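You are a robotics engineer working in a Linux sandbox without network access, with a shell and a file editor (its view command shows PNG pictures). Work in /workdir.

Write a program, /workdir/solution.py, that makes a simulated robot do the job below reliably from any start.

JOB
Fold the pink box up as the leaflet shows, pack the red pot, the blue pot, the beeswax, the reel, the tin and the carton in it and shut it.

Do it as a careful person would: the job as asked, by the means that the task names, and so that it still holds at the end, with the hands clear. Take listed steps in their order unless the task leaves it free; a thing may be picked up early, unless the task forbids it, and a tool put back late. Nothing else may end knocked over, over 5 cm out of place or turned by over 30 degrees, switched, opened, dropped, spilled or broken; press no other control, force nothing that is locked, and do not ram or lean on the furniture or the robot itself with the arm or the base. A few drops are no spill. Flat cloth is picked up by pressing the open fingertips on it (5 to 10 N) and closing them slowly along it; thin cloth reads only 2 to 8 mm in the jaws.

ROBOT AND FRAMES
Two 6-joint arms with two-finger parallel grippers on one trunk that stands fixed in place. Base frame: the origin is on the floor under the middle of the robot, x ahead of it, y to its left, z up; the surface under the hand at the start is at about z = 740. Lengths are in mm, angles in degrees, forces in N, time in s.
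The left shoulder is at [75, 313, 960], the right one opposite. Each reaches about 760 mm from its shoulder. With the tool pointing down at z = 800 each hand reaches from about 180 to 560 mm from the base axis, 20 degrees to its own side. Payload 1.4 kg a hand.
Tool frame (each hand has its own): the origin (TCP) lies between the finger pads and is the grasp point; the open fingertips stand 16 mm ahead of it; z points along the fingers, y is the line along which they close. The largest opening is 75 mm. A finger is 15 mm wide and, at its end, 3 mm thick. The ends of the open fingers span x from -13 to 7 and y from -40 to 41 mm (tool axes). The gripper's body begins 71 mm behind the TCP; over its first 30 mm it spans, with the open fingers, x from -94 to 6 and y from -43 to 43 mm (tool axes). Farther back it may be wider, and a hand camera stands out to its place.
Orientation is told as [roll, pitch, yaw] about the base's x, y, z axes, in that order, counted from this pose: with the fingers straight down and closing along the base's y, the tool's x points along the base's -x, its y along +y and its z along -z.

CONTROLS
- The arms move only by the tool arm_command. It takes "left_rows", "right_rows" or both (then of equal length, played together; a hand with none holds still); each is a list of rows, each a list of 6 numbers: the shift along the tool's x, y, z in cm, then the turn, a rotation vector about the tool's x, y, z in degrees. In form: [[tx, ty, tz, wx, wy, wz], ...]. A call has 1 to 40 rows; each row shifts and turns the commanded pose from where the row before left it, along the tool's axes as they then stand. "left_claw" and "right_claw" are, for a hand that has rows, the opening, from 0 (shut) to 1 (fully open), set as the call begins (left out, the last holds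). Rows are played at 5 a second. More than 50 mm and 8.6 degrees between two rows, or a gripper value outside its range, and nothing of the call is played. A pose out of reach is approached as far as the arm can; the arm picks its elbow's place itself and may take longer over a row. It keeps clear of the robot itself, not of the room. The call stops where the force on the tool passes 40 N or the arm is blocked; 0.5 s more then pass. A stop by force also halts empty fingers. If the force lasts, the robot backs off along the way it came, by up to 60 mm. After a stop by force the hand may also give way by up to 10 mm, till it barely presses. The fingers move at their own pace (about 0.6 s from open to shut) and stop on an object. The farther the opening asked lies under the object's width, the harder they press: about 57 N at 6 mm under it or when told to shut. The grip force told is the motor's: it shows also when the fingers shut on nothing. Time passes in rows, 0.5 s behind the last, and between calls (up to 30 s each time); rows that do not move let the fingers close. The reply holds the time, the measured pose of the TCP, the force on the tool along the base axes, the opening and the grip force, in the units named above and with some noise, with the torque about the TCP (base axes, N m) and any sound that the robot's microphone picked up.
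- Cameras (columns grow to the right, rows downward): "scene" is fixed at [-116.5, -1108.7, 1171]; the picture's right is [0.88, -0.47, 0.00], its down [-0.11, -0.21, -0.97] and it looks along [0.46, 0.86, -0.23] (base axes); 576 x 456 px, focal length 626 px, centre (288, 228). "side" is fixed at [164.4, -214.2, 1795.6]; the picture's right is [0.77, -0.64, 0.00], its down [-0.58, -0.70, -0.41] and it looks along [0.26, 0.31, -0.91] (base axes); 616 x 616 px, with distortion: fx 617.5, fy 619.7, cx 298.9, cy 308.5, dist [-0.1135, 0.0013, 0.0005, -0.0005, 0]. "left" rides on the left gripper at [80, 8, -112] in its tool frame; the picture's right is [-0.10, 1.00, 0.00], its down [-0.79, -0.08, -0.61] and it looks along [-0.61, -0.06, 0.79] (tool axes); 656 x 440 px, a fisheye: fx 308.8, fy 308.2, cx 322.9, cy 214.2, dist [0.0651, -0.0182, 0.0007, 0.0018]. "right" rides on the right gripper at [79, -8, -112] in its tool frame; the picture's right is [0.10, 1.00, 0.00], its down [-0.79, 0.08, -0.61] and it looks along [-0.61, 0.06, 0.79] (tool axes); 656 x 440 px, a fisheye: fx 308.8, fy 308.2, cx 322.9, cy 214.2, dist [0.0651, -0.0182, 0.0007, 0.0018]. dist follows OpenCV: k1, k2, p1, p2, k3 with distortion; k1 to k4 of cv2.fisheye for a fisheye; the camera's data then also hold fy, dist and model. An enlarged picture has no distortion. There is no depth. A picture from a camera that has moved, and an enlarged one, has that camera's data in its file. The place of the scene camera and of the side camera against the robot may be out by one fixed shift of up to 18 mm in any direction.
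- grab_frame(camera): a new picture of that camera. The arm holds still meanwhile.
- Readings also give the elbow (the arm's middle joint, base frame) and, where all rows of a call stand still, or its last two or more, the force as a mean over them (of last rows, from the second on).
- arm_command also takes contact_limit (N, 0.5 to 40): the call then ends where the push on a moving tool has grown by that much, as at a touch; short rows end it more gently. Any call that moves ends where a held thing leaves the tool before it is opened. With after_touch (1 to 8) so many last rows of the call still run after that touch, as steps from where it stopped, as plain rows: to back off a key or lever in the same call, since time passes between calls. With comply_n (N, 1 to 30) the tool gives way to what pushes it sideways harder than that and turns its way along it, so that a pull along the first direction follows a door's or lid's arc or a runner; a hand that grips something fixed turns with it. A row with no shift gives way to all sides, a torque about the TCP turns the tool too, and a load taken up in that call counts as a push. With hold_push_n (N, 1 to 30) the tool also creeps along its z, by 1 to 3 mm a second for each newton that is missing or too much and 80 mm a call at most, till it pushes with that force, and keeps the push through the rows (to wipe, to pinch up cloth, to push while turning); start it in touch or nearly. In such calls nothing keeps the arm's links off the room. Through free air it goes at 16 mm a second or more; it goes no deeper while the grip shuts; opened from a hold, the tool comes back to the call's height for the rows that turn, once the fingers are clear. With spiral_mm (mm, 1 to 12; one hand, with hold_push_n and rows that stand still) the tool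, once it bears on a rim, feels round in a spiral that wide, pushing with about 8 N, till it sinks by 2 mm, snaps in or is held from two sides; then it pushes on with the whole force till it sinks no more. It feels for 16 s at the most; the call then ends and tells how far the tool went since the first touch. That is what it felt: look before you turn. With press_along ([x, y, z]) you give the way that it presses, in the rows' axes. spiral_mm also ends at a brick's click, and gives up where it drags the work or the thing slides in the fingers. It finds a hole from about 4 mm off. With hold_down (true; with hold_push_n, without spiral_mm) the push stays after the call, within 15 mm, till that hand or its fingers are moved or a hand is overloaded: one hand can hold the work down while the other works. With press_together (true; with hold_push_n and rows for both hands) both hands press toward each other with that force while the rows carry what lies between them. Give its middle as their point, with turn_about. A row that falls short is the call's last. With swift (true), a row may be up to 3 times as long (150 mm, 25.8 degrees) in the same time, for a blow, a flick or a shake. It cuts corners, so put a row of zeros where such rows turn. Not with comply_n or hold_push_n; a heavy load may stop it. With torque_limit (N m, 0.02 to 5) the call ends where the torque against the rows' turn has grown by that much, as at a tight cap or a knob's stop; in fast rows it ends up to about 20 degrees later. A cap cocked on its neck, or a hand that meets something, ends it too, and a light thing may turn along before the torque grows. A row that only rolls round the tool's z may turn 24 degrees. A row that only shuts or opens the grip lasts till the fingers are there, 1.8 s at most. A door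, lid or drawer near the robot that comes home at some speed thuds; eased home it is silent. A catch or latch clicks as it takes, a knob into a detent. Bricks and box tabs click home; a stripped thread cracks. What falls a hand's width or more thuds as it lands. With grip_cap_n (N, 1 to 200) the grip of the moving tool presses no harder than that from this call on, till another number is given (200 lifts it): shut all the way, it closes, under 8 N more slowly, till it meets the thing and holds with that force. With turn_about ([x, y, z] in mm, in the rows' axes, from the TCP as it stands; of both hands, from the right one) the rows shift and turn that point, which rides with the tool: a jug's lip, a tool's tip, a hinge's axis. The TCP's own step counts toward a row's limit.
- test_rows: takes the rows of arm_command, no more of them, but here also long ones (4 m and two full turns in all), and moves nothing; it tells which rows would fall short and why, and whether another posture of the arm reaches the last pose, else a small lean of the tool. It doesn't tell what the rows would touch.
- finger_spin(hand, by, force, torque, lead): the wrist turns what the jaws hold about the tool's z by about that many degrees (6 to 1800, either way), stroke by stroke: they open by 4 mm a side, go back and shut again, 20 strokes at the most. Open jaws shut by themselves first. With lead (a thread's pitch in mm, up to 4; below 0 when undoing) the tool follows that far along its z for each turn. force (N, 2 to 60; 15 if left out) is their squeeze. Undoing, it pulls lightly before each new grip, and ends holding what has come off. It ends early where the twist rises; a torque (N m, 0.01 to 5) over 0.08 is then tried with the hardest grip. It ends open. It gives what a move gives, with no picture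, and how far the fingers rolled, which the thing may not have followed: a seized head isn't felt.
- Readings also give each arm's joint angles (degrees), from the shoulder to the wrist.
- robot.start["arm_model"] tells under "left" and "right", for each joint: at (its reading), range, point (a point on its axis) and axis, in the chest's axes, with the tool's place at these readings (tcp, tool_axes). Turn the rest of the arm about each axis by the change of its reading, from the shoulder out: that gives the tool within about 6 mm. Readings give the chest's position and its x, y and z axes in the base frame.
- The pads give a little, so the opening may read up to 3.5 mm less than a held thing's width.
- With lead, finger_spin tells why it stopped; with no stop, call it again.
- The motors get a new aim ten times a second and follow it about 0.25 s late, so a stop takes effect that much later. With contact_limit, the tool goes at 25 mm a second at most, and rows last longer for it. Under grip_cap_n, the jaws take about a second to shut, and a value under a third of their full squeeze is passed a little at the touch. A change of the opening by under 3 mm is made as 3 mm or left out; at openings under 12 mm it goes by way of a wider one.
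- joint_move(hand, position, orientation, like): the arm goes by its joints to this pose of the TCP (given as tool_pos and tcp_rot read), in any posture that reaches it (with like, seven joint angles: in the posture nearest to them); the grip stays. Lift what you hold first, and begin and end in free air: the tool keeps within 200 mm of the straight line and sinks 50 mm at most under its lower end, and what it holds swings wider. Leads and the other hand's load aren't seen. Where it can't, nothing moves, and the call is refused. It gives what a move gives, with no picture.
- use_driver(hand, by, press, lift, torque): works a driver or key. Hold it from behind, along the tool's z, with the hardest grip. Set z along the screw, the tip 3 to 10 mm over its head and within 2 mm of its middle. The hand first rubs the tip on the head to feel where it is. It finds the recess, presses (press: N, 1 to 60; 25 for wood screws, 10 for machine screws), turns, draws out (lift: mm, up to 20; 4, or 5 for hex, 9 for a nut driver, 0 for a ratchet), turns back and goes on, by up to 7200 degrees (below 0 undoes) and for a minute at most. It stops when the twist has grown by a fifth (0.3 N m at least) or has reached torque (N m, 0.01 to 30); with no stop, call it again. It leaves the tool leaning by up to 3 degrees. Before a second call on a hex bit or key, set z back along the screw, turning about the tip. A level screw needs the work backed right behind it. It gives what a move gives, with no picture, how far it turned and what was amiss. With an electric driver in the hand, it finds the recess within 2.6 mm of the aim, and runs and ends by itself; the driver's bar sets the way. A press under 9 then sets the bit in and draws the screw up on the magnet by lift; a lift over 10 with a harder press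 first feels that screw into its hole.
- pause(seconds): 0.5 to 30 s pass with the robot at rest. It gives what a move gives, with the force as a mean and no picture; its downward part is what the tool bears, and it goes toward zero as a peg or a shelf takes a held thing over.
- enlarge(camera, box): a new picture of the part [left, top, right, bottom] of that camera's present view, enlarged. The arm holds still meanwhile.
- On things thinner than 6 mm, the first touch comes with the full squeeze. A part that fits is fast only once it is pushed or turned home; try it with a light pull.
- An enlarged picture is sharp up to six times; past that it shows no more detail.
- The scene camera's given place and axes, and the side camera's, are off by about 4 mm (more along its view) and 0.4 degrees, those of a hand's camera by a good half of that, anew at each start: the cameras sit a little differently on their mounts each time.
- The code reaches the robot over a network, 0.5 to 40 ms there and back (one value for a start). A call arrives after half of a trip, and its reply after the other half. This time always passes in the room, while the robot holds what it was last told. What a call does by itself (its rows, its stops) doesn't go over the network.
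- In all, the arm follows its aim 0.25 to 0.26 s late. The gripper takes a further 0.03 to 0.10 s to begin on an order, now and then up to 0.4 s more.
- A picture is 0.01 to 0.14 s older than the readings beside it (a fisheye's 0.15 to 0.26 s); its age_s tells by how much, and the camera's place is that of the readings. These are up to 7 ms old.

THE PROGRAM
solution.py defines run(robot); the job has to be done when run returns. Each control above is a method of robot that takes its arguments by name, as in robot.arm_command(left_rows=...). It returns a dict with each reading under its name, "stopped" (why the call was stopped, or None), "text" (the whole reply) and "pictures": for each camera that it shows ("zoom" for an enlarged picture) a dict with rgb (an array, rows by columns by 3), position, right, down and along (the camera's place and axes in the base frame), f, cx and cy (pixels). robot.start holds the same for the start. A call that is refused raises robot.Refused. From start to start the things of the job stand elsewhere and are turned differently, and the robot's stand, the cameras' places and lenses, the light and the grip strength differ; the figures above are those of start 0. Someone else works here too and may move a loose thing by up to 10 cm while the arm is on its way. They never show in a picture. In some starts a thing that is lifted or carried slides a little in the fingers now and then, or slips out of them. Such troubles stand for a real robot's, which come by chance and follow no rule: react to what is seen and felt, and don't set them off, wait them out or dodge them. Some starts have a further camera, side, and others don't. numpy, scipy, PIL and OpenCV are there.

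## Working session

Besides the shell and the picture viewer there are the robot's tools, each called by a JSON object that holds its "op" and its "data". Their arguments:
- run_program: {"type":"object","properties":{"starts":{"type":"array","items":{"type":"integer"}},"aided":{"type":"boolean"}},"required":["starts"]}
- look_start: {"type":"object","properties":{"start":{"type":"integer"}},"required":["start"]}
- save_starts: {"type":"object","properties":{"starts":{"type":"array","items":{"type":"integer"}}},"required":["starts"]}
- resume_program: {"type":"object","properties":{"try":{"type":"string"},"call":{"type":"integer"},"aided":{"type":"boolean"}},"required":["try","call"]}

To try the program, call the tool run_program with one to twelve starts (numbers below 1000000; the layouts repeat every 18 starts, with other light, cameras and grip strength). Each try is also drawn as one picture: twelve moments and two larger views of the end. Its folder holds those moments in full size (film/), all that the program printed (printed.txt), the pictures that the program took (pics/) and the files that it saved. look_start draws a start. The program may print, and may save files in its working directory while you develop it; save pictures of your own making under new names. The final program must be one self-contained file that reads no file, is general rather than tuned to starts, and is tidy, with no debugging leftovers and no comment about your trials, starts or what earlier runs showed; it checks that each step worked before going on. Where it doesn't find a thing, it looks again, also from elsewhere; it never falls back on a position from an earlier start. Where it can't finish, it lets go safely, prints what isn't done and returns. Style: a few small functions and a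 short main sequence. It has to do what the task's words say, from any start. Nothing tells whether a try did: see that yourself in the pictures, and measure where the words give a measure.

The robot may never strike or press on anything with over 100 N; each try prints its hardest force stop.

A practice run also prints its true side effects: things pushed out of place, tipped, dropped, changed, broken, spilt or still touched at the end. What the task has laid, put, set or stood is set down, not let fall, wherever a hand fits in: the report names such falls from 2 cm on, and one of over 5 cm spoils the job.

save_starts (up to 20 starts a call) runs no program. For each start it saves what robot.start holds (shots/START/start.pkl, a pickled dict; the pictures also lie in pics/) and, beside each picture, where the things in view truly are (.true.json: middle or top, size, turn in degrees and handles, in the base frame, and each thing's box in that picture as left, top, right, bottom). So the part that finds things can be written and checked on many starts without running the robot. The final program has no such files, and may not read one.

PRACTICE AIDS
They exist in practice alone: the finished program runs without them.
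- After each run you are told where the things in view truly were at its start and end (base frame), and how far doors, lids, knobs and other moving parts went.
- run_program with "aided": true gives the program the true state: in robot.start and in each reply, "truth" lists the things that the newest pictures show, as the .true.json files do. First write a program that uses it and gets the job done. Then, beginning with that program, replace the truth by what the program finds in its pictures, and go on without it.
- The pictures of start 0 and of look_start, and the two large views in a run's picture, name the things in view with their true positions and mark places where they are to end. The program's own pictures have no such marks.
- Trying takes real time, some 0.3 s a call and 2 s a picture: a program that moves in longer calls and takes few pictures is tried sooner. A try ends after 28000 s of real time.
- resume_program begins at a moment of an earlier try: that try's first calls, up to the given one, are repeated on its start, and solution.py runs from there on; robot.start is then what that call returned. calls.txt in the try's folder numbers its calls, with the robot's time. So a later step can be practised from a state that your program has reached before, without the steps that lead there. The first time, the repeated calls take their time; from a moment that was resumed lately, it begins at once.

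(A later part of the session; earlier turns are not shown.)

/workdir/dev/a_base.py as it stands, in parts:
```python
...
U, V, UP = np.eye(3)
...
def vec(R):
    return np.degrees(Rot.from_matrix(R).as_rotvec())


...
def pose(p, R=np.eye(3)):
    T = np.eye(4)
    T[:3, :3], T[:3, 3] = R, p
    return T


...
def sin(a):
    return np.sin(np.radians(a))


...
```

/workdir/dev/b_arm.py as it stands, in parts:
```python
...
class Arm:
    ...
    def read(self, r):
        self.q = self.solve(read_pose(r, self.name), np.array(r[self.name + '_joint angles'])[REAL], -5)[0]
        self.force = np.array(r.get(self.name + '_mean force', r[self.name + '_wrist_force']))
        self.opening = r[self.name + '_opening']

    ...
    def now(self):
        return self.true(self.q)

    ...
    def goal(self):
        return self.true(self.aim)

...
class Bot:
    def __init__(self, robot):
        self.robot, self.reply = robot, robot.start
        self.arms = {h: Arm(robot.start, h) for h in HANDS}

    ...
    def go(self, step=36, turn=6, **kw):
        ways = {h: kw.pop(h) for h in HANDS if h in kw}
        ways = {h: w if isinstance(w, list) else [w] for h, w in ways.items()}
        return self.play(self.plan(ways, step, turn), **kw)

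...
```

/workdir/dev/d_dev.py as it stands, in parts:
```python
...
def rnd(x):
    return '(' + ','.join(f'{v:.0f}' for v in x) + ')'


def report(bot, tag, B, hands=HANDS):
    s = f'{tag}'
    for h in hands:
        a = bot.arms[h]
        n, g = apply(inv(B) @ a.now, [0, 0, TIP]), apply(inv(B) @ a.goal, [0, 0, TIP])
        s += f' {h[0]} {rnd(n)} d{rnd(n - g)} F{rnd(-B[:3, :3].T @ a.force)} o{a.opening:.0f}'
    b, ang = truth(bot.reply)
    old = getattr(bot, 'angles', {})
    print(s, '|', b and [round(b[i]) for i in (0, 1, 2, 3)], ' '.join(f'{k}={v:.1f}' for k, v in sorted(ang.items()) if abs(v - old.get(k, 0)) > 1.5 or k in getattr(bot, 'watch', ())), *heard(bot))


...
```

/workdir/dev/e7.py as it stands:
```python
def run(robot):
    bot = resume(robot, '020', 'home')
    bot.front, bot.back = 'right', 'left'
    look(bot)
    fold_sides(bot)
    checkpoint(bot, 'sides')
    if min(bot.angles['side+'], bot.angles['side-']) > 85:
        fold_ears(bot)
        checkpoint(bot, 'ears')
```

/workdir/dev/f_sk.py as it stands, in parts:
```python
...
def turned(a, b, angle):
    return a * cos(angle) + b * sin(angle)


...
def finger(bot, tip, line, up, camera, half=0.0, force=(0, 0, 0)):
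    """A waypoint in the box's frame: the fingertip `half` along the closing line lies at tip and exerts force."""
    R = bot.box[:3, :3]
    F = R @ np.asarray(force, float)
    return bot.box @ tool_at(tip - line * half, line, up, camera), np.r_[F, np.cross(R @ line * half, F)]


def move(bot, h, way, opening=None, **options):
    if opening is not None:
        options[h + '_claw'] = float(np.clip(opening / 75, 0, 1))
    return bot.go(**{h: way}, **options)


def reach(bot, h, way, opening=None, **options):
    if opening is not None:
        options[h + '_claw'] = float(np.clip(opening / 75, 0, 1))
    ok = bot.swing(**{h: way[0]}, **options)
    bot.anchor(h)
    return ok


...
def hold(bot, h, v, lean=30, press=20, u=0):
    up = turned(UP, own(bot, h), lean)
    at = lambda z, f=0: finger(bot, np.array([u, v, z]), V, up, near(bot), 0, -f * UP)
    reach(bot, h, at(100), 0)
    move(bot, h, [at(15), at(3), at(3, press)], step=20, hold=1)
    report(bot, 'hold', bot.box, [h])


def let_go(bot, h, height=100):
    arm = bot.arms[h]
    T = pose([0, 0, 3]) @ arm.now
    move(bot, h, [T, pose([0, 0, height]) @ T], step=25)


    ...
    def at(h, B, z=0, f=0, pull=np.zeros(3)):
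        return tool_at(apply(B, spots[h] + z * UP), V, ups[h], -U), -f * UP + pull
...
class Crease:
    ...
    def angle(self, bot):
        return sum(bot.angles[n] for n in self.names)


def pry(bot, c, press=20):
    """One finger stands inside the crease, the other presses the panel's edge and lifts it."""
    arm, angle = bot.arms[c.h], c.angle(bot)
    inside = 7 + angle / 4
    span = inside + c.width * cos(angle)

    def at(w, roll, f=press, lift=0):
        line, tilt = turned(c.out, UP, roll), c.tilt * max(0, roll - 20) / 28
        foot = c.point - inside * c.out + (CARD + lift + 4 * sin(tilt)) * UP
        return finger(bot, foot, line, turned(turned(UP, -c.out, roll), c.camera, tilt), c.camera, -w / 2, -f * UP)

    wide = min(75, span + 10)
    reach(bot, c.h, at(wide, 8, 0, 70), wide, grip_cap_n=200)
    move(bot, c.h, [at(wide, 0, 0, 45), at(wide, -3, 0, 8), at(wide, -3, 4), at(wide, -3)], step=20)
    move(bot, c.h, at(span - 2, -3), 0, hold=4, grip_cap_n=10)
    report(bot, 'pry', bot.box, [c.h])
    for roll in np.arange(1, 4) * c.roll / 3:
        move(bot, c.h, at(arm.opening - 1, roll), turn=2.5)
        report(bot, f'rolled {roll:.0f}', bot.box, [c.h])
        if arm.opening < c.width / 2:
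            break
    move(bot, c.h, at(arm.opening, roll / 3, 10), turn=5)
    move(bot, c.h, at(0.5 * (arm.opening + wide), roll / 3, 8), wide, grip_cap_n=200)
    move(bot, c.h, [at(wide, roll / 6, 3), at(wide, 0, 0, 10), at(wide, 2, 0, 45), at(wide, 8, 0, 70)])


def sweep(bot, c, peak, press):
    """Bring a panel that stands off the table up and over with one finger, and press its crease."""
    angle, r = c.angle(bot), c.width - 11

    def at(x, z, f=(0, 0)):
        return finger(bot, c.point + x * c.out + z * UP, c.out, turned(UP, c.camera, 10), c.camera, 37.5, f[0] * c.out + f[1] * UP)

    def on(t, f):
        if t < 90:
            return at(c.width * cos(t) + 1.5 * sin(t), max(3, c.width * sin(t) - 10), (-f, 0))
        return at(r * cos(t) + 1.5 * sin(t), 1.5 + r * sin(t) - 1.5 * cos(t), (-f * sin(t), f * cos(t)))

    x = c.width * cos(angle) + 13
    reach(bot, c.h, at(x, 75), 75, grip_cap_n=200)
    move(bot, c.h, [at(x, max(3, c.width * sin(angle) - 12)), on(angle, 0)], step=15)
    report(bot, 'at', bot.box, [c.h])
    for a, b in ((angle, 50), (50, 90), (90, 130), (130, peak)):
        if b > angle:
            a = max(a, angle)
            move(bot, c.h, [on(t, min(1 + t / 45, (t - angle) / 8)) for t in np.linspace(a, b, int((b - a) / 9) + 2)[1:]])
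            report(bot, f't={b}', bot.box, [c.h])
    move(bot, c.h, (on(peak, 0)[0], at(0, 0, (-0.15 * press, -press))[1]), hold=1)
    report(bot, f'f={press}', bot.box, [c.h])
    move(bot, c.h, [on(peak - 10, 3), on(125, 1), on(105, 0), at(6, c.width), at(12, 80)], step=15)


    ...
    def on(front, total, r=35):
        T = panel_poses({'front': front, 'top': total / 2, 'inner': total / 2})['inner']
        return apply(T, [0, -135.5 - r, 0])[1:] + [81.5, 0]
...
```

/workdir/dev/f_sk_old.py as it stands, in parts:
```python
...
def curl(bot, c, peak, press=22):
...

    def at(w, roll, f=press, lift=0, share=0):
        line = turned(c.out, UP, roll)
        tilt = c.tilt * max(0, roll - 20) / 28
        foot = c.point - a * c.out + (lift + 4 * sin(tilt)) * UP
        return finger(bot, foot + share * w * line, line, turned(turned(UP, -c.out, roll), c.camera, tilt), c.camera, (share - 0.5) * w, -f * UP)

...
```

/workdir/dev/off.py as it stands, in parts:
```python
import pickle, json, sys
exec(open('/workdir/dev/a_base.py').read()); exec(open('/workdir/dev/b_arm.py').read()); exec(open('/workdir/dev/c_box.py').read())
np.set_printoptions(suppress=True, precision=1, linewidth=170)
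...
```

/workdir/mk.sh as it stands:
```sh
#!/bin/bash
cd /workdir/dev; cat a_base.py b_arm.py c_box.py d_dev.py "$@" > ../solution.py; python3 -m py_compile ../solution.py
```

```bash
cd /workdir; cat runs/043_start7/log.txt | cut -c1-200
```

```text
   look t=34 (390.0, -56.0, 742.0, 5.0, 0) 
hold l (-20,66,-3) d(-5,4,-6) F(0,-0,-19) o0 | [390, -56, 741, 5] 
   look t=40 (390.0, -56.0, 741.0, 5.0, 0) 
pry r (97,-44,-4) d(1,2,-6) F(-3,-2,-19) o51 | [390, -56, 741, 5] 
rolled 14 r (95,-42,5) d(1,4,-4) F(-3,-1,-17) o50 | [390, -56, 741, 5] side+=19.2
rolled 28 r (94,-41,11) d(3,4,-3) F(-5,-2,-12) o41 | [389, -56, 741, 5] side+=32.2
rolled 42 r (90,-40,15) d(5,5,-1) F(-6,-1,-8) o41 | [389, -56, 741, 5] side+=46.0
   look t=61 (389.0, -56.0, 741.0, 5.0, 0) side+=14
at r (89,-44,3) d(3,1,0) F(-5,-2,-0) o75 | [389, -56, 741, 5] 
t=50 r (74,-45,22) d(3,-0,-5) F(-6,-0,3) o75 | [389, -56, 741, 5] side+=39.6
t=90 r (47,-48,38) d(7,-2,-0) F(-8,-0,2) o75 | [386, -57, 741, 3] side+=73.8
t=130 r (28,-47,34) d(11,-2,3) F(-5,-0,-3) o75 | [386, -57, 741, 3] side+=99.4
t=152 r (24,-46,25) d(17,-1,5) F(-4,2,-2) o75 | [386, -57, 741, 3] side+=108.1
f=19 r (10,-47,16) d(3,-2,-5) F(-3,-1,-12) o75 | [386, -57, 741, 3] bear+=-9.7 fear+=-9.7 side+=139.4
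   look t=77 (386.0, -57.0, 741.0, 3.0, 0) fear+=-1 side+=77 bear+=-1
at r (50,-48,34) d(-1,-3,-3) F(-4,-2,1) o75 | [386, -57, 741, 3] side+=78.5
t=90 r (37,-47,36) d(-3,-2,-3) F(-4,-1,1) o75 | [386, -57, 741, 3] side+=94.2
t=130 r (16,-48,27) d(-1,-2,-4) F(-7,-1,0) o75 | [386, -57, 741, 3] side+=132.0
t=156 r (14,-47,22) d(9,-2,4) F(-3,-2,-7) o75 | [386, -57, 741, 3] bear+=-4.0 fear+=-4.0 side+=136.6
f=23 r (8,-49,15) d(2,-4,-3) F(-2,-1,-17) o75 | [386, -57, 741, 3] bear+=-23.0 fear+=-23.1 side+=144.9
   look t=90 (386.0, -57.0, 741.0, 3.0, 0) fear+=-9 side+=84 bear+=-9
at r (44,-48,33) d(-2,-3,-4) F(-3,-1,1) o75 | [386, -57, 741, 3] side+=85.4
t=90 r (40,-47,35) d(-0,-2,-3) F(-4,-1,1) o75 | [386, -57, 741, 3] side+=90.4
t=130 r (14,-48,26) d(-2,-3,-5) F(-7,-2,1) o75 | [385, -57, 741, 3] side+=136.3
t=160 r (12,-48,20) d(7,-2,4) F(-3,-0,-8) o75 | [385, -57, 741, 3] bear+=-15.9 fear+=-15.9 side+=141.5
f=27 r (6,-49,13) d(1,-4,-3) F(-3,-1,-18) o75 | [385, -57, 741, 3] bear+=-29.0 fear+=-30.3 side+=147.4
   look t=104 (385.0, -57.0, 741.0, 3.0, 0) fear+=-13 side+=87 bear+=-12
at r (42,-47,34) d(-1,-2,-4) F(-4,-1,0) o75 | [385, -57, 741, 3] side+=88.7
t=90 r (40,-47,36) d(-0,-1,-2) F(-3,0,1) o75 | [385, -57, 741, 3] side+=91.5
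t=130 r (12,-47,26) d(-5,-2,-4) F(-6,-1,0) o75 | [385, -57, 741, 3] side+=138.5
t=164 r (11,-47,19) d(7,-2,6) F(-2,1,-10) o75 | [385, -57, 741, 3] bear+=-19.8 fear+=-20.0 side+=142.8
f=31 r (5,-49,13) d(1,-4,-1) F(-2,-0,-22) o75 | [385, -57, 741, 3] bear+=-29.5 fear+=-34.7 side+=148.3
   look t=118 (385.0, -57.0, 741.0, 3.0, 0) fear+=-16 side+=88 bear+=-14
at r (41,-47,35) d(-1,-2,-3) F(-3,-1,0) o75 | [385, -57, 741, 3] side+=89.9
t=90 r (41,-46,36) d(0,-1,-2) F(-3,-1,2) o75 | [385, -57, 741, 3] side+=90.6
t=130 r (11,-47,26) d(-6,-2,-4) F(-6,0,0) o75 | [385, -57, 741, 3] side+=139.6
t=168 r (11,-46,18) d(8,-1,8) F(-2,1,-12) o75 | [385, -57, 741, 3] bear+=-23.9 fear+=-24.5 side+=144.6
f=35 r (5,-49,12) d(2,-4,2) F(0,-1,-25) o75 | [385, -57, 741, 3] bear+=-29.5 fear+=-35.8 side+=148.4
   look t=134 (385.0, -58.0, 741.0, 3.0, 0) fear+=-18 side+=88 bear+=-14
pry r (-103,-52,-2) d(-7,-7,-3) F(2,-1,-22) o51 | [385, -58, 741, 3] 
rolled 14 r (-91,-53,3) d(3,-8,-6) F(-2,0,-18) o28 | [385, -58, 741, 3] 
rolled 28 r (-75,-55,-2) d(6,-10,-11) F(-0,1,-18) o0 | [385, -58, 741, 3] 
   look t=151 (385.0, -58.0, 741.0, 3.0, 0) fear+=-18 side+=88 bear+=-14
pry r (-104,-52,-2) d(-8,-7,-3) F(1,-1,-23) o54 | [384, -58, 741, 3] 
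rolled 14 r (-100,-53,6) d(-5,-8,-4) F(2,-0,-20) o48 | [384, -58, 741, 3] side-=16.7
rolled 28 r (-78,-53,-1) d(12,-8,-15) F(-1,0,-13) o0 | [384, -58, 741, 3] side-=2.5
   look t=167 (384.0, -58.0, 741.0, 3.0, 0) fear+=-18 side+=88 side-=2 bear+=-14
   stop: stopped in row 2 (right hand): the force on the tool passed its limit at 40 N (the readings are from after the stop); the commanded pose is now the measured one []
pry r (-108,-51,1) d(0,0,0) F(1,-1,-4) o62 | [384, -58, 741, 2] 
rolled 14 r (-106,-53,7) d(-7,-8,-3) F(1,-1,-22) o61 | [384, -58, 741, 2] 
rolled 28 r (-102,-54,14) d(-7,-9,-3) F(1,-0,-22) o63 | [384, -58, 742, 2] 
rolled 42 r (-96,-56,20) d(-4,-11,-5) F(-1,-0,-22) o63 | [384, -58, 741, 2] 
   look t=186 (384.0, -58.0, 741.0, 2.0, 0) fear+=-18 side+=88 side-=3 bear+=-14
pry r (-101,-51,-2) d(-6,-6,-3) F(2,-1,-22) o52 | [383, -59, 742, 2] 
rolled 14 r (-98,-52,6) d(-5,-7,-3) F(4,-1,-20) o51 | [383, -59, 741, 2] side-=20.5
rolled 28 r (-94,-53,7) d(-3,-8,-8) F(-1,-1,-16) o32 | [383, -59, 742, 2] side-=6.8
rolled 42 r (-81,-56,-2) d(-0,-10,-16) F(2,0,-16) o0 | [381, -60, 742, 1] side-=6.5
   look t=205 (382.0, -59.0, 741.0, 2.0, 0) fear+=-18 side+=88 side-=8 bear+=-14
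pry r (-101,-50,-2) d(-7,-5,-3) F(1,-1,-21) o52 | [381, -60, 742, 1] 
rolled 14 r (-98,-51,6) d(-6,-6,-3) F(3,-1,-20) o51 | [381, -60, 741, 1] side-=27.0
rolled 28 r (-97,-53,10) d(-7,-8,-5) F(3,0,-19) o44 | [382, -60, 741, 2] side-=40.2
rolled 42 r (-91,-55,14) d(-7,-10,-5) F(2,-1,-19) o44 | [382, -60, 741, 2] side-=58.2
   look t=222 (382.0, -60.0, 741.0, 2.0, 0) fear+=-18 side+=88 side-=24 bear+=-14
at r (-86,-44,8) d(-3,1,-2) F(2,1,0) o75 | [382, -60, 741, 2] 
t=50 r (-70,-47,26) d(1,-2,-1) F(2,0,4) o75 | [386, -60, 744, 4] back=1.9 side-=37.1
t=90 r (-44,-55,36) d(-4,-10,-3) F(3,-0,1) o75 | [402, -57, 746, 11] back=3.4 side-=46.2
t=130 r (-17,-57,26) d(-1,-12,-5) F(6,3,-1) o75 | [422, -41, 742, 21] side-=37.5
t=152 r (-15,-58,12) d(-8,-13,-8) F(6,2,-1) o75 | [426, -35, 741, 24] side-=22.2
f=19 r (-13,-59,2) d(-5,-14,-18) F(6,1,-13) o75 | [429, -32, 741, 27] side-=11.4
CHECKPOINT sides 175
```

```bash
cd /workdir; python3 - <<'E'
s=open('dev/f_sk.py').read()
s=s.replace('''def reach(bot''','''def track(bot, h, way, tag='', most=5):
    """Follow waypoints against a resistance that is only roughly known, making up for the arm's lag as it shows."""
    arm, more = bot.arms[h], np.zeros(6)
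    for T, push in way:
        move(bot, h, (T, push + more), step=8)
        report(bot, f'  {tag} {rnd(bot.box[:3, :3].T @ (push + more)[:3])}', bot.box, [h])
        more[:3] += 0.7 * (arm.load - (push + more)[:3])
        more *= min(1, most / (np.linalg.norm(more) + 1e-6))


def reach(bot''')
s=s.replace('''    def at(w, roll, f=press, lift=0):''','''    def at(w, roll, f=press, lift=0, share=0):''')
s=s.replace('''        return finger(bot, foot, line, turned(turned(UP, -c.out, roll), c.camera, tilt), c.camera, -w / 2, -f * UP)''',
'''        return finger(bot, foot + share * w * line, line, turned(turned(UP, -c.out, roll), c.camera, tilt), c.camera, (share - 0.5) * w, -f * UP)''')
s=s.replace("[at(wide, 0, 0, 45), at(wide, -3, 0, 8), at(wide, -3, 4), at(wide, -3)], step=20)","[at(wide, 0, 0, 45), at(wide, -3.5, 0, 8), at(wide, -3.5, 4, 0, 0.3), at(wide, -3.5, press, 0, 0.3)], step=20)")
s=s.replace("move(bot, c.h, at(span - 2, -3), 0, hold=4, grip_cap_n=10)","move(bot, c.h, at(span - 2, -3.5, press, 0, 0.3), 0, hold=4, grip_cap_n=14)")
a=s.index("    for a, b in ((angle, 50)"); b=s.index("    move(bot, c.h, (on(peak, 0)[0]")
s=s[:a]+'''    track(bot, c.h, [on(t, min(1.5 + t / 38, (t - angle) / 8)) for t in (35, 55, 75, 95, 112, 126, 138) if t > angle + 5], 'sweep')
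'''+s[b:]
s=s.replace("angle, r = c.angle(bot), c.width - 11","angle, r = c.angle(bot), c.width - 9")
s=s.replace("max(3, c.width * sin(t) - 10), (-f, 0))","max(3, c.width * sin(t) - 9), (-f, 0))")
s=s.replace('''    report(bot, 'hold', bot.box, [h])
''','''    report(bot, 'hold', bot.box, [h])
    bot.held = h, at(3, press)
''')
s=s.replace('''    arm = bot.arms[h]
    T = pose([0, 0, 3]) @ arm.now
''','''    arm, bot.held = bot.arms[h], None
    T = pose([0, 0, 3]) @ arm.now
''')
s=s.replace('''    return bot.go(**{h: way}, **options)
''','''    ok = bot.go(**{h: way}, **options)
    if not ok and bot.held and bot.held[0] != h:
        bot.go(**{bot.held[0]: (bot.arms[bot.held[0]].now, bot.held[1][1])})
    return ok
''')
open('dev/f_sk.py','w').write(s)
s=open('dev/b_arm.py').read()
s=s.replace("self.robot, self.reply = robot, robot.start","self.robot, self.reply, self.held = robot, robot.start, None")
open('dev/b_arm.py','w').write(s)
s=open('dev/d_dev.py').read()
s=s.replace("d{rnd(n - g)} F","d{rnd(n - g)} e{rnd(B[:3, :3].T @ vec(a.now[:3, :3] @ a.goal[:3, :3].T) * 10)} F")
open('dev/d_dev.py','w').write(s)
E
./mk.sh f_sk.py e7.py
```

```text
(no output)
```

{"op": "resume_program", "data": {"try": "020_start7", "call": 22, "aided": true}}

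```text
start 7: the program crashed; ended at 306 s after 200 calls; force stops 0; side effects: kit box front is still touched; picture: runs/044_start7/film.png
truly, at the start (base frame, mm): pink box middle [412.0, -73.0, 741.0], turned 14.0 degrees; red pot middle [551.0, 137.0, 751.0], turned 111.0 degrees; pink box inside top [412.0, -72.0, 743.0], turned 14.0 degrees; blue pot middle [646.0, 150.0, 751.0], turned 173.0 degrees; beeswax middle [608.0, -199.0, 749.0], turned 101.0 degrees; reel middle [554.0, 213.0, 750.0], turned -159.0 degrees; tin middle [645.0, -263.0, 749.0], turned -57.0 degrees; carton middle [617.0, -20.0, 750.0], turned -153.0 degrees; teal peg bar middle [436.0, -628.0, 753.0], turned -87.0 degrees; pink box left lid wing middle [275.0, 109.0, 741.0], turned to 0.0 degrees (shut 90.0, open 0.0); pink box lid middle [363.0, 127.0, 741.0], turned to 0.0 degrees (shut 90.0, open 0.0); pink peg bar middle [486.0, -632.0, 753.0], turned 88.0 degrees; pink box lid flap middle [341.0, 220.0, 741.0], turned to 0.0 degrees (shut 90.0, open 0.0); pink box right lid wing middle [451.0, 152.0, 741.0], turned to 0.0 degrees (shut 90.0, open 0.0); pink box left back ear middle [290.0, 5.0, 741.0], turned to 0.0 degrees (shut 90.0, open 0.0); pink peg bar middle [536.0, -628.0, 753.0], turned -89.0 degrees
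truly, at the end (base frame, mm): pink box middle [384.0, -60.0, 742.0], turned 3.0 degrees; red pot middle [551.0, 137.0, 751.0], turned 111.0 degrees; pink box inside top [384.0, -59.0, 743.0], turned 3.0 degrees; blue pot middle [646.0, 150.0, 751.0], turned 173.0 degrees; beeswax middle [608.0, -199.0, 749.0], turned 101.0 degrees; reel middle [554.0, 213.0, 750.0], turned -159.0 degrees; tin middle [645.0, -263.0, 749.0], turned -57.0 degrees; carton middle [617.0, -20.0, 750.0], turned -153.0 degrees; pink box front wall middle [390.0, -166.0, 741.0], turned to -0.1 degrees (shut 90.0, open 0.0); pink box wall top middle [391.0, -193.0, 741.0], turned to 1.3 degrees (shut 90.0, open 0.0); pink box inner wall middle [392.0, -220.0, 742.0], turned to 0.3 degrees (shut 90.0, open 0.0); pink box left front ear middle [341.0, -146.0, 765.0], turned to 79.3 degrees (shut 90.0, open 0.0); pink box right front ear middle [437.0, -141.0, 767.0], turned to 79.9 degrees (shut 90.0, open 0.0); pink box right back ear middle [431.0, 25.0, 766.0], turned to 79.7 degrees (shut 90.0, open 0.0); pink box back wall middle [379.0, 45.0, 742.0], turned to -0.1 degrees (shut 90.0, open 0.0); pink box right side middle [462.0, -57.0, 766.0], turned to 87.9 degrees (shut 90.0, open 0.0)
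truly, parts that move: pink box left lid wing turns from 90 (shut) to 0 (open) degrees: 0 at the start, 0 to 0.1 on the way, 0.1 at the end; pink box lid turns from 90 (shut) to 0 (open) degrees: 0 at the start, -0.3 to 0.2 on the way, 0 at the end; pink box lid flap turns from 90 (shut) to 0 (open) degrees: 0 at the start, 0 to 0.1 on the way, 0.1 at the end; pink box right lid wing turns from 90 (shut) to 0 (open) degrees: 0 at the start, 0 to 0.3 on the way, 0.3 at the end; pink box left back ear turns from 90 (shut) to 0 (open) degrees: 0 at the start, -77.7 to 0.2 on the way, -39.8 at the end; pink box front wall turns from 90 (shut) to 0 (open) degrees: 0 at the start, -1.1 to 0.5 on the way, -0.1 at the end; pink box wall top turns from 90 (shut) to 0 (open) degrees: 0.2 at the start, 0.1 to 1.4 on the way, 1.3 at the end; pink box inner wall turns from 90 (shut) to 0 (open) degrees: 0 at the start, 0 to 0.3 on the way, 0.3 at the end
Traceback (most recent call last):
  File "solution.py", line 867, in run
    fold_ears(bot)
    ~~~~~~~~~^^^^^
  File "solution.py", line 798, in fold_ears
    turn_in(bot, h, named(kind, s), (s * 107, d * 120), s * U, d * V * (1 if far else -1), 155)
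    ~~~~~~~^^^^^^^^^^^^^^^^^^^^^^^^^^^^^^^^^^^^^^^^^^^^^^^^^^^^^^^^^^^^^^^^^^^^^^^^^^^^^^^^^^^^
  File "solution.py", line 780, in turn_in
    reach(bot, h, (askew(45),), 30, grip_cap_n=200)
    ~~~~~^^^^^^^^^^^^^^^^^^^^^^^^^^^^^^^^^^^^^^^^^^
  File "solution.py", line 618, in reach
    ok = bot.swing(**{h: way[0]}, **options)
  File "solution.py", line 275, in swing
    raise Failed(f'the {h} hand does not reach {T[:3, 3].round()} ({err:.0f}, {q.round()})')
<run_path>.Failed: the left hand does not reach [278.  45. 834.] (227, [ 47.   9. 131.  39.  88. 115.])
```

```bash
cd /workdir; cat runs/044_start7/log.txt | cut -c1-170
```

```text
   look t=34 (390.0, -56.0, 742.0, 5.0, 0) 
hold l (-20,66,-3) d(-5,4,-6) e(9,10,2) F(-1,-0,-18) o0 | [390, -56, 741, 5] 
   look t=40 (390.0, -56.0, 741.0, 5.0, 0) 
pry r (96,-44,-5) d(0,2,-6) e(4,-5,1) F(-3,-2,-19) o50 | [390, -56, 741, 5] 
rolled 14 r (95,-42,4) d(2,3,-4) e(8,-5,2) F(-4,-2,-17) o49 | [390, -56, 741, 5] side+=19.5
rolled 28 r (89,-42,6) d(-2,3,-8) e(9,-3,2) F(-3,-2,-10) o32 | [389, -56, 741, 5] side+=6.9
rolled 42 r (73,-42,-2) d(-8,3,-15) e(16,22,14) F(-4,-2,-5) o0 | [389, -56, 741, 5] side+=6.9
   look t=60 (389.0, -56.0, 741.0, 5.0, 0) side+=7
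pry r (95,-43,-5) d(0,2,-6) e(3,-4,1) F(-2,-2,-19) o52 | [389, -56, 741, 5] 
rolled 14 r (94,-42,4) d(2,3,-5) e(7,-4,1) F(-2,-2,-17) o51 | [389, -56, 741, 5] side+=27.1
rolled 28 r (93,-41,10) d(3,4,-4) e(14,-9,6) F(-3,-3,-12) o44 | [388, -56, 741, 5] side+=40.0
rolled 42 r (89,-39,16) d(5,6,-1) e(17,-11,9) F(-5,-1,-8) o39 | [388, -56, 741, 5] side+=55.6
   look t=78 (388.0, -56.0, 741.0, 5.0, 0) side+=24
at r (83,-46,7) d(-1,-1,-3) e(3,3,-1) F(-5,-2,0) o75 | [388, -56, 741, 5] 
  sweep (-1,0,0) r (77,-46,15) d(-2,-1,-4) e(2,7,-3) F(-3,-0,1) o75 | [388, -56, 741, 5] side+=34.0
  sweep (-3,-0,1) r (66,-46,26) d(-1,-1,-4) e(5,5,-1) F(-7,-1,2) o75 | [388, -56, 741, 4] side+=52.3
  sweep (-4,-0,2) r (51,-46,35) d(-2,-1,-2) e(3,5,-1) F(-6,-1,2) o75 | [388, -57, 741, 4] side+=73.0
  sweep (-4,-0,2) r (33,-48,38) d(-4,-3,-2) e(-2,8,-2) F(-6,-1,2) o75 | [385, -58, 741, 3] side+=90.8
  sweep (-4,-0,1) r (25,-49,37) d(-1,-4,-1) e(-4,2,-6) F(-7,-0,-0) o75 | [383, -59, 741, 2] side+=98.8
  sweep (-4,-0,1) r (18,-49,36) d(1,-4,2) e(-5,-2,-5) F(-8,-1,1) o75 | [383, -59, 741, 2] side+=108.7
  sweep (-4,0,-1) r (7,-49,30) d(-4,-4,1) e(-9,4,-1) F(-5,0,-1) o75 | [383, -59, 741, 2] side+=128.5
f=19 r (-2,-50,19) d(-7,-5,-2) e(-11,8,-0) F(-2,-1,-16) o75 | [383, -59, 741, 2] bear+=-23.2 fear+=-23.3 side+=145.1
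   look t=95 (383.0, -59.0, 741.0, 2.0, 0) fear+=-9 side+=81 bear+=-9
at r (47,-47,34) d(-1,-2,-4) e(-4,4,-4) F(-5,-1,2) o75 | [383, -59, 741, 2] side+=82.6
  sweep (-2,-0,-0) r (33,-47,37) d(-4,-1,-4) e(-4,6,-2) F(-4,-1,2) o75 | [383, -59, 741, 2] side+=101.2
  sweep (-4,-0,-0) r (19,-47,34) d(-7,-2,-4) e(-9,16,-1) F(-6,-1,1) o75 | [383, -59, 741, 2] side+=122.4
  sweep (-4,0,-1) r (11,-47,30) d(-7,-2,-4) e(-5,12,-0) F(-5,-0,0) o75 | [383, -59, 741, 2] side+=136.0
  sweep (-3,0,-1) r (9,-47,28) d(-2,-2,-1) e(-2,5,-2) F(-5,-0,-1) o75 | [383, -59, 741, 2] side+=137.6
f=23 r (1,-49,17) d(-3,-4,-2) e(-11,-1,0) F(-1,-1,-19) o75 | [383, -59, 741, 2] bear+=-30.1 fear+=-34.4 side+=148.4
   look t=108 (383.0, -59.0, 741.0, 2.0, 0) fear+=-14 side+=86 bear+=-13
at r (43,-46,35) d(-1,-1,-4) e(2,3,-2) F(-3,0,1) o75 | [383, -59, 741, 2] 
  sweep (-1,0,-0) r (36,-45,37) d(-1,-0,-3) e(2,3,-1) F(-4,-1,1) o75 | [383, -59, 741, 2] side+=95.9
  sweep (-3,-0,-0) r (18,-46,35) d(-7,-1,-3) e(-1,14,0) F(-5,-1,2) o75 | [383, -59, 741, 2] side+=121.9
  sweep (-4,-0,-1) r (8,-47,30) d(-10,-2,-4) e(-2,17,-1) F(-2,0,-1) o75 | [383, -59, 741, 2] side+=138.5
  sweep (-3,-1,-1) r (7,-47,29) d(-4,-2,0) e(-2,9,-2) F(-5,-2,-0) o75 | [382, -59, 741, 2] side+=139.7
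f=27 r (-1,-49,17) d(-4,-4,1) e(-16,0,2) F(-3,-1,-23) o75 | [382, -59, 741, 2] bear+=-30.3 fear+=-36.8 side+=148.8
   look t=122 (382.0, -59.0, 741.0, 2.0, 0) fear+=-17 side+=88 bear+=-14
at r (41,-47,37) d(-1,-2,-2) e(1,4,-2) F(-4,-2,2) o75 | [382, -59, 741, 2] side+=89.5
  sweep (-1,0,-0) r (36,-47,39) d(-1,-2,-2) e(1,1,-1) F(-5,-1,1) o75 | [382, -59, 741, 2] side+=97.7
  sweep (-3,-0,-0) r (18,-47,36) d(-8,-2,-2) e(-3,13,-0) F(-6,-2,2) o75 | [382, -59, 741, 2] side+=122.9
  sweep (-4,-0,-1) r (7,-48,30) d(-10,-3,-4) e(-3,21,-2) F(-6,-1,-0) o75 | [382, -59, 741, 2] side+=139.5
  sweep (-3,-0,-1) r (6,-48,28) d(-5,-3,-0) e(-4,8,-1) F(-5,-2,-3) o75 | [382, -59, 741, 1] bear+=-15.9 side+=140.9
f=31 r (-1,-50,17) d(-3,-5,3) e(-18,-2,1) F(-1,-2,-24) o75 | [382, -59, 741, 1] bear+=-30.4 fear+=-38.2 side+=149.0
   look t=137 (382.0, -59.0, 741.0, 1.0, 0) fear+=-19 side+=89 bear+=-14
pry r (-104,-50,-1) d(-8,-5,-3) e(-15,15,-2) F(2,-1,-22) o54 | [382, -59, 741, 1] 
rolled 14 r (-85,-50,1) d(11,-5,-8) e(-12,-22,11) F(-1,-1,-17) o15 | [382, -59, 741, 1] 
   look t=152 (381.0, -59.0, 741.0, 1.0, 0) fear+=-19 side+=89 bear+=-14
pry r (-104,-50,-1) d(-8,-5,-3) e(-15,15,0) F(2,-2,-22) o54 | [381, -59, 741, 1] 
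rolled 14 r (-90,-52,3) d(6,-7,-7) e(-15,-15,10) F(0,-1,-20) o27 | [381, -59, 741, 1] 
rolled 28 r (-75,-53,-1) d(6,-8,-11) e(-21,-22,16) F(0,0,-17) o0 | [381, -60, 741, 1] 
   look t=168 (381.0, -60.0, 741.0, 1.0, 0) fear+=-19 side+=89 bear+=-14
pry r (-103,-51,-1) d(-7,-6,-2) e(-16,12,1) F(2,-1,-21) o48 | [380, -60, 741, 1] 
rolled 14 r (-100,-53,6) d(-8,-8,-3) e(-20,12,8) F(3,-0,-21) o47 | [380, -60, 741, 1] side-=18.3
rolled 28 r (-98,-54,10) d(-8,-9,-4) e(-27,11,16) F(2,-1,-19) o44 | [380, -60, 741, 1] side-=31.5
rolled 42 r (-93,-56,14) d(-7,-11,-5) e(-24,10,20) F(3,1,-19) o44 | [380, -60, 741, 1] side-=45.7
   look t=186 (380.0, -60.0, 741.0, 0.0, 0) fear+=-19 side+=88 side-=14 bear+=-14
at r (-101,-48,5) d(-15,-3,2) e(-5,23,1) F(3,-1,-4) o74 | [380, -60, 741, 1] 
  sweep (2,0,0) r (-80,-44,20) d(-1,1,1) e(3,-3,-0) F(2,0,2) o75 | [380, -60, 741, 1] side-=24.8
  sweep (3,-0,0) r (-72,-45,30) d(-4,1,-0) e(2,6,2) F(3,-1,4) o75 | [380, -60, 741, 1] side-=40.7
  sweep (4,-1,1) r (-62,-48,35) d(-9,-3,-3) e(-6,17,3) F(8,0,-0) o75 | [384, -60, 741, 2] side-=50.1
  sweep (5,-1,1) r (-42,-49,44) d(-5,-4,4) e(-3,8,1) F(9,3,-2) o75 | [385, -60, 741, 3] side-=74.2
  sweep (6,-0,-2) r (-18,-47,44) d(8,-2,5) e(-2,-16,-0) F(7,2,-2) o75 | [385, -60, 741, 3] side-=105.6
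  sweep (5,0,-4) r (-4,-46,37) d(13,-1,3) e(-0,-30,1) F(4,2,-4) o75 | [385, -60, 741, 3] side-=127.7
  sweep (3,1,-5) r (-1,-45,32) d(10,0,3) e(1,-22,0) F(5,4,-7) o75 | [385, -60, 741, 3] bear-=-1.6 fear-=-1.6 side-=135.5
f=19 r (5,-46,22) d(10,-1,1) e(-7,-22,4) F(2,-0,-20) o74 | [385, -60, 741, 3] bear-=-36.1 fear-=-36.1 side-=149.5
   look t=203 (385.0, -60.0, 741.0, 3.0, 0) fear+=-19 side+=88 bear-=-28 side-=85 bear+=-14 fear-=-28
at r (-48,-45,38) d(-4,0,-1) e(-3,5,0) F(2,1,-0) o74 | [385, -60, 741, 3] 
  sweep (1,0,-0) r (-37,-45,39) d(0,-0,-1) e(-0,1,-1) F(4,2,-1) o74 | [385, -60, 741, 3] side-=92.4
  sweep (3,-0,-1) r (-22,-45,37) d(3,-0,-1) e(-2,-7,2) F(6,2,-0) o75 | [385, -60, 741, 3] side-=114.1
  sweep (3,0,-2) r (-14,-46,33) d(3,-0,-1) e(0,-9,2) F(5,1,-1) o75 | [385, -60, 741, 3] side-=128.7
  sweep (3,0,-2) r (-10,-46,28) d(1,-1,-0) e(0,-7,-0) F(5,2,-2) o75 | [385, -60, 741, 3] side-=137.1
f=23 r (-2,-46,13) d(2,-1,-6) e(-6,-8,4) F(4,-1,-21) o75 | [385, -60, 741, 3] bear-=-77.7 fear-=-77.8 side-=160.8
   look t=217 (385.0, -60.0, 741.0, 3.0, 0) fear+=-19 side+=88 bear-=-40 side-=93 bear+=-14 fear-=-40
CHECKPOINT sides 174
hold l (-7,116,-4) d(-7,4,-7) e(5,11,-4) F(-2,1,-20) o0 | [385, -60, 741, 3] 
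   look t=232 (385.0, -60.0, 741.0, 3.0, 0) fear+=-19 side+=88 bear-=-40 side-=93 bear+=-14 fear-=-40
pinched -19 r (90,-118,31) d(-0,-0,-1) e(5,-2,-0) F(-1,-0,-2) o2 | [385, -60, 741, 3] 
turned 90 r (36,-80,33) d(0,-1,-0) e(-1,-1,-0) F(0,1,-1) o2 | [385, -60, 742, 3] fear+=90.4
turned 155 r (60,-42,32) d(0,-1,0) e(-1,-6,-0) F(-4,-1,1) o2 | [385, -60, 741, 3] fear+=155.5
turned 87 r (35,-81,33) d(-0,0,-0) e(1,-0,-2) F(0,-0,-0) o2 | [385, -60, 742, 3] fear+=87.9
   look t=252 (385.0, -60.0, 741.0, 3.0, 0) fear+=80 side+=88 bear-=-40 side-=93 bear+=-14 fear-=-40
pinched -5 r (-81,-120,32) d(-2,-0,0) e(-1,3,-2) F(2,-0,-1) o2 | [383, -60, 742, 2] fear-=-4.3
turned 90 r (-36,-80,30) d(-2,-2,0) e(-5,4,-21) F(4,2,-1) o2 | [384, -61, 742, 3] fear-=86.6
turned 155 r (-58,-40,32) d(-0,1,1) e(-1,-6,-8) F(-1,-2,1) o2 | [384, -61, 741, 3] fear-=153.8 side-=91.1
turned 87 r (-34,-82,31) d(-0,-2,1) e(-3,-2,-0) F(-3,-1,2) o2 | [384, -60, 742, 3] fear-=86.8
hold r (-5,-116,-4) d(-5,-4,-7) e(-9,4,-1) F(-1,1,-23) o0 | [384, -60, 741, 3] fear-=79.3
   look t=286 (384.0, -60.0, 741.0, 3.0, 0) top=1 fear+=80 side+=88 bear-=-40 side-=92 bear+=-14 fear-=79
pinched -14 l (87,120,30) d(-1,1,-1) e(3,4,-0) F(1,-1,-1) o2 | [384, -60, 742, 3] 
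turned 90 l (35,81,33) d(-1,2,-0) e(3,6,0) F(-5,4,-0) o2 | [384, -60, 741, 3] bear+=89.5
turned 155 l (58,42,34) d(-2,1,1) e(-1,4,-2) F(1,-1,0) o2 | [384, -60, 742, 3] bear+=154.5
turned 87 l (33,82,33) d(-3,1,-0) e(2,8,-2) F(2,-2,-0) o2 | [384, -60, 742, 3] bear+=87.0
   look t=306 (384.0, -60.0, 742.0, 3.0, 0) top=1 fear+=80 side+=88 bear-=-40 side-=92 bear+=80 fear-=79
```

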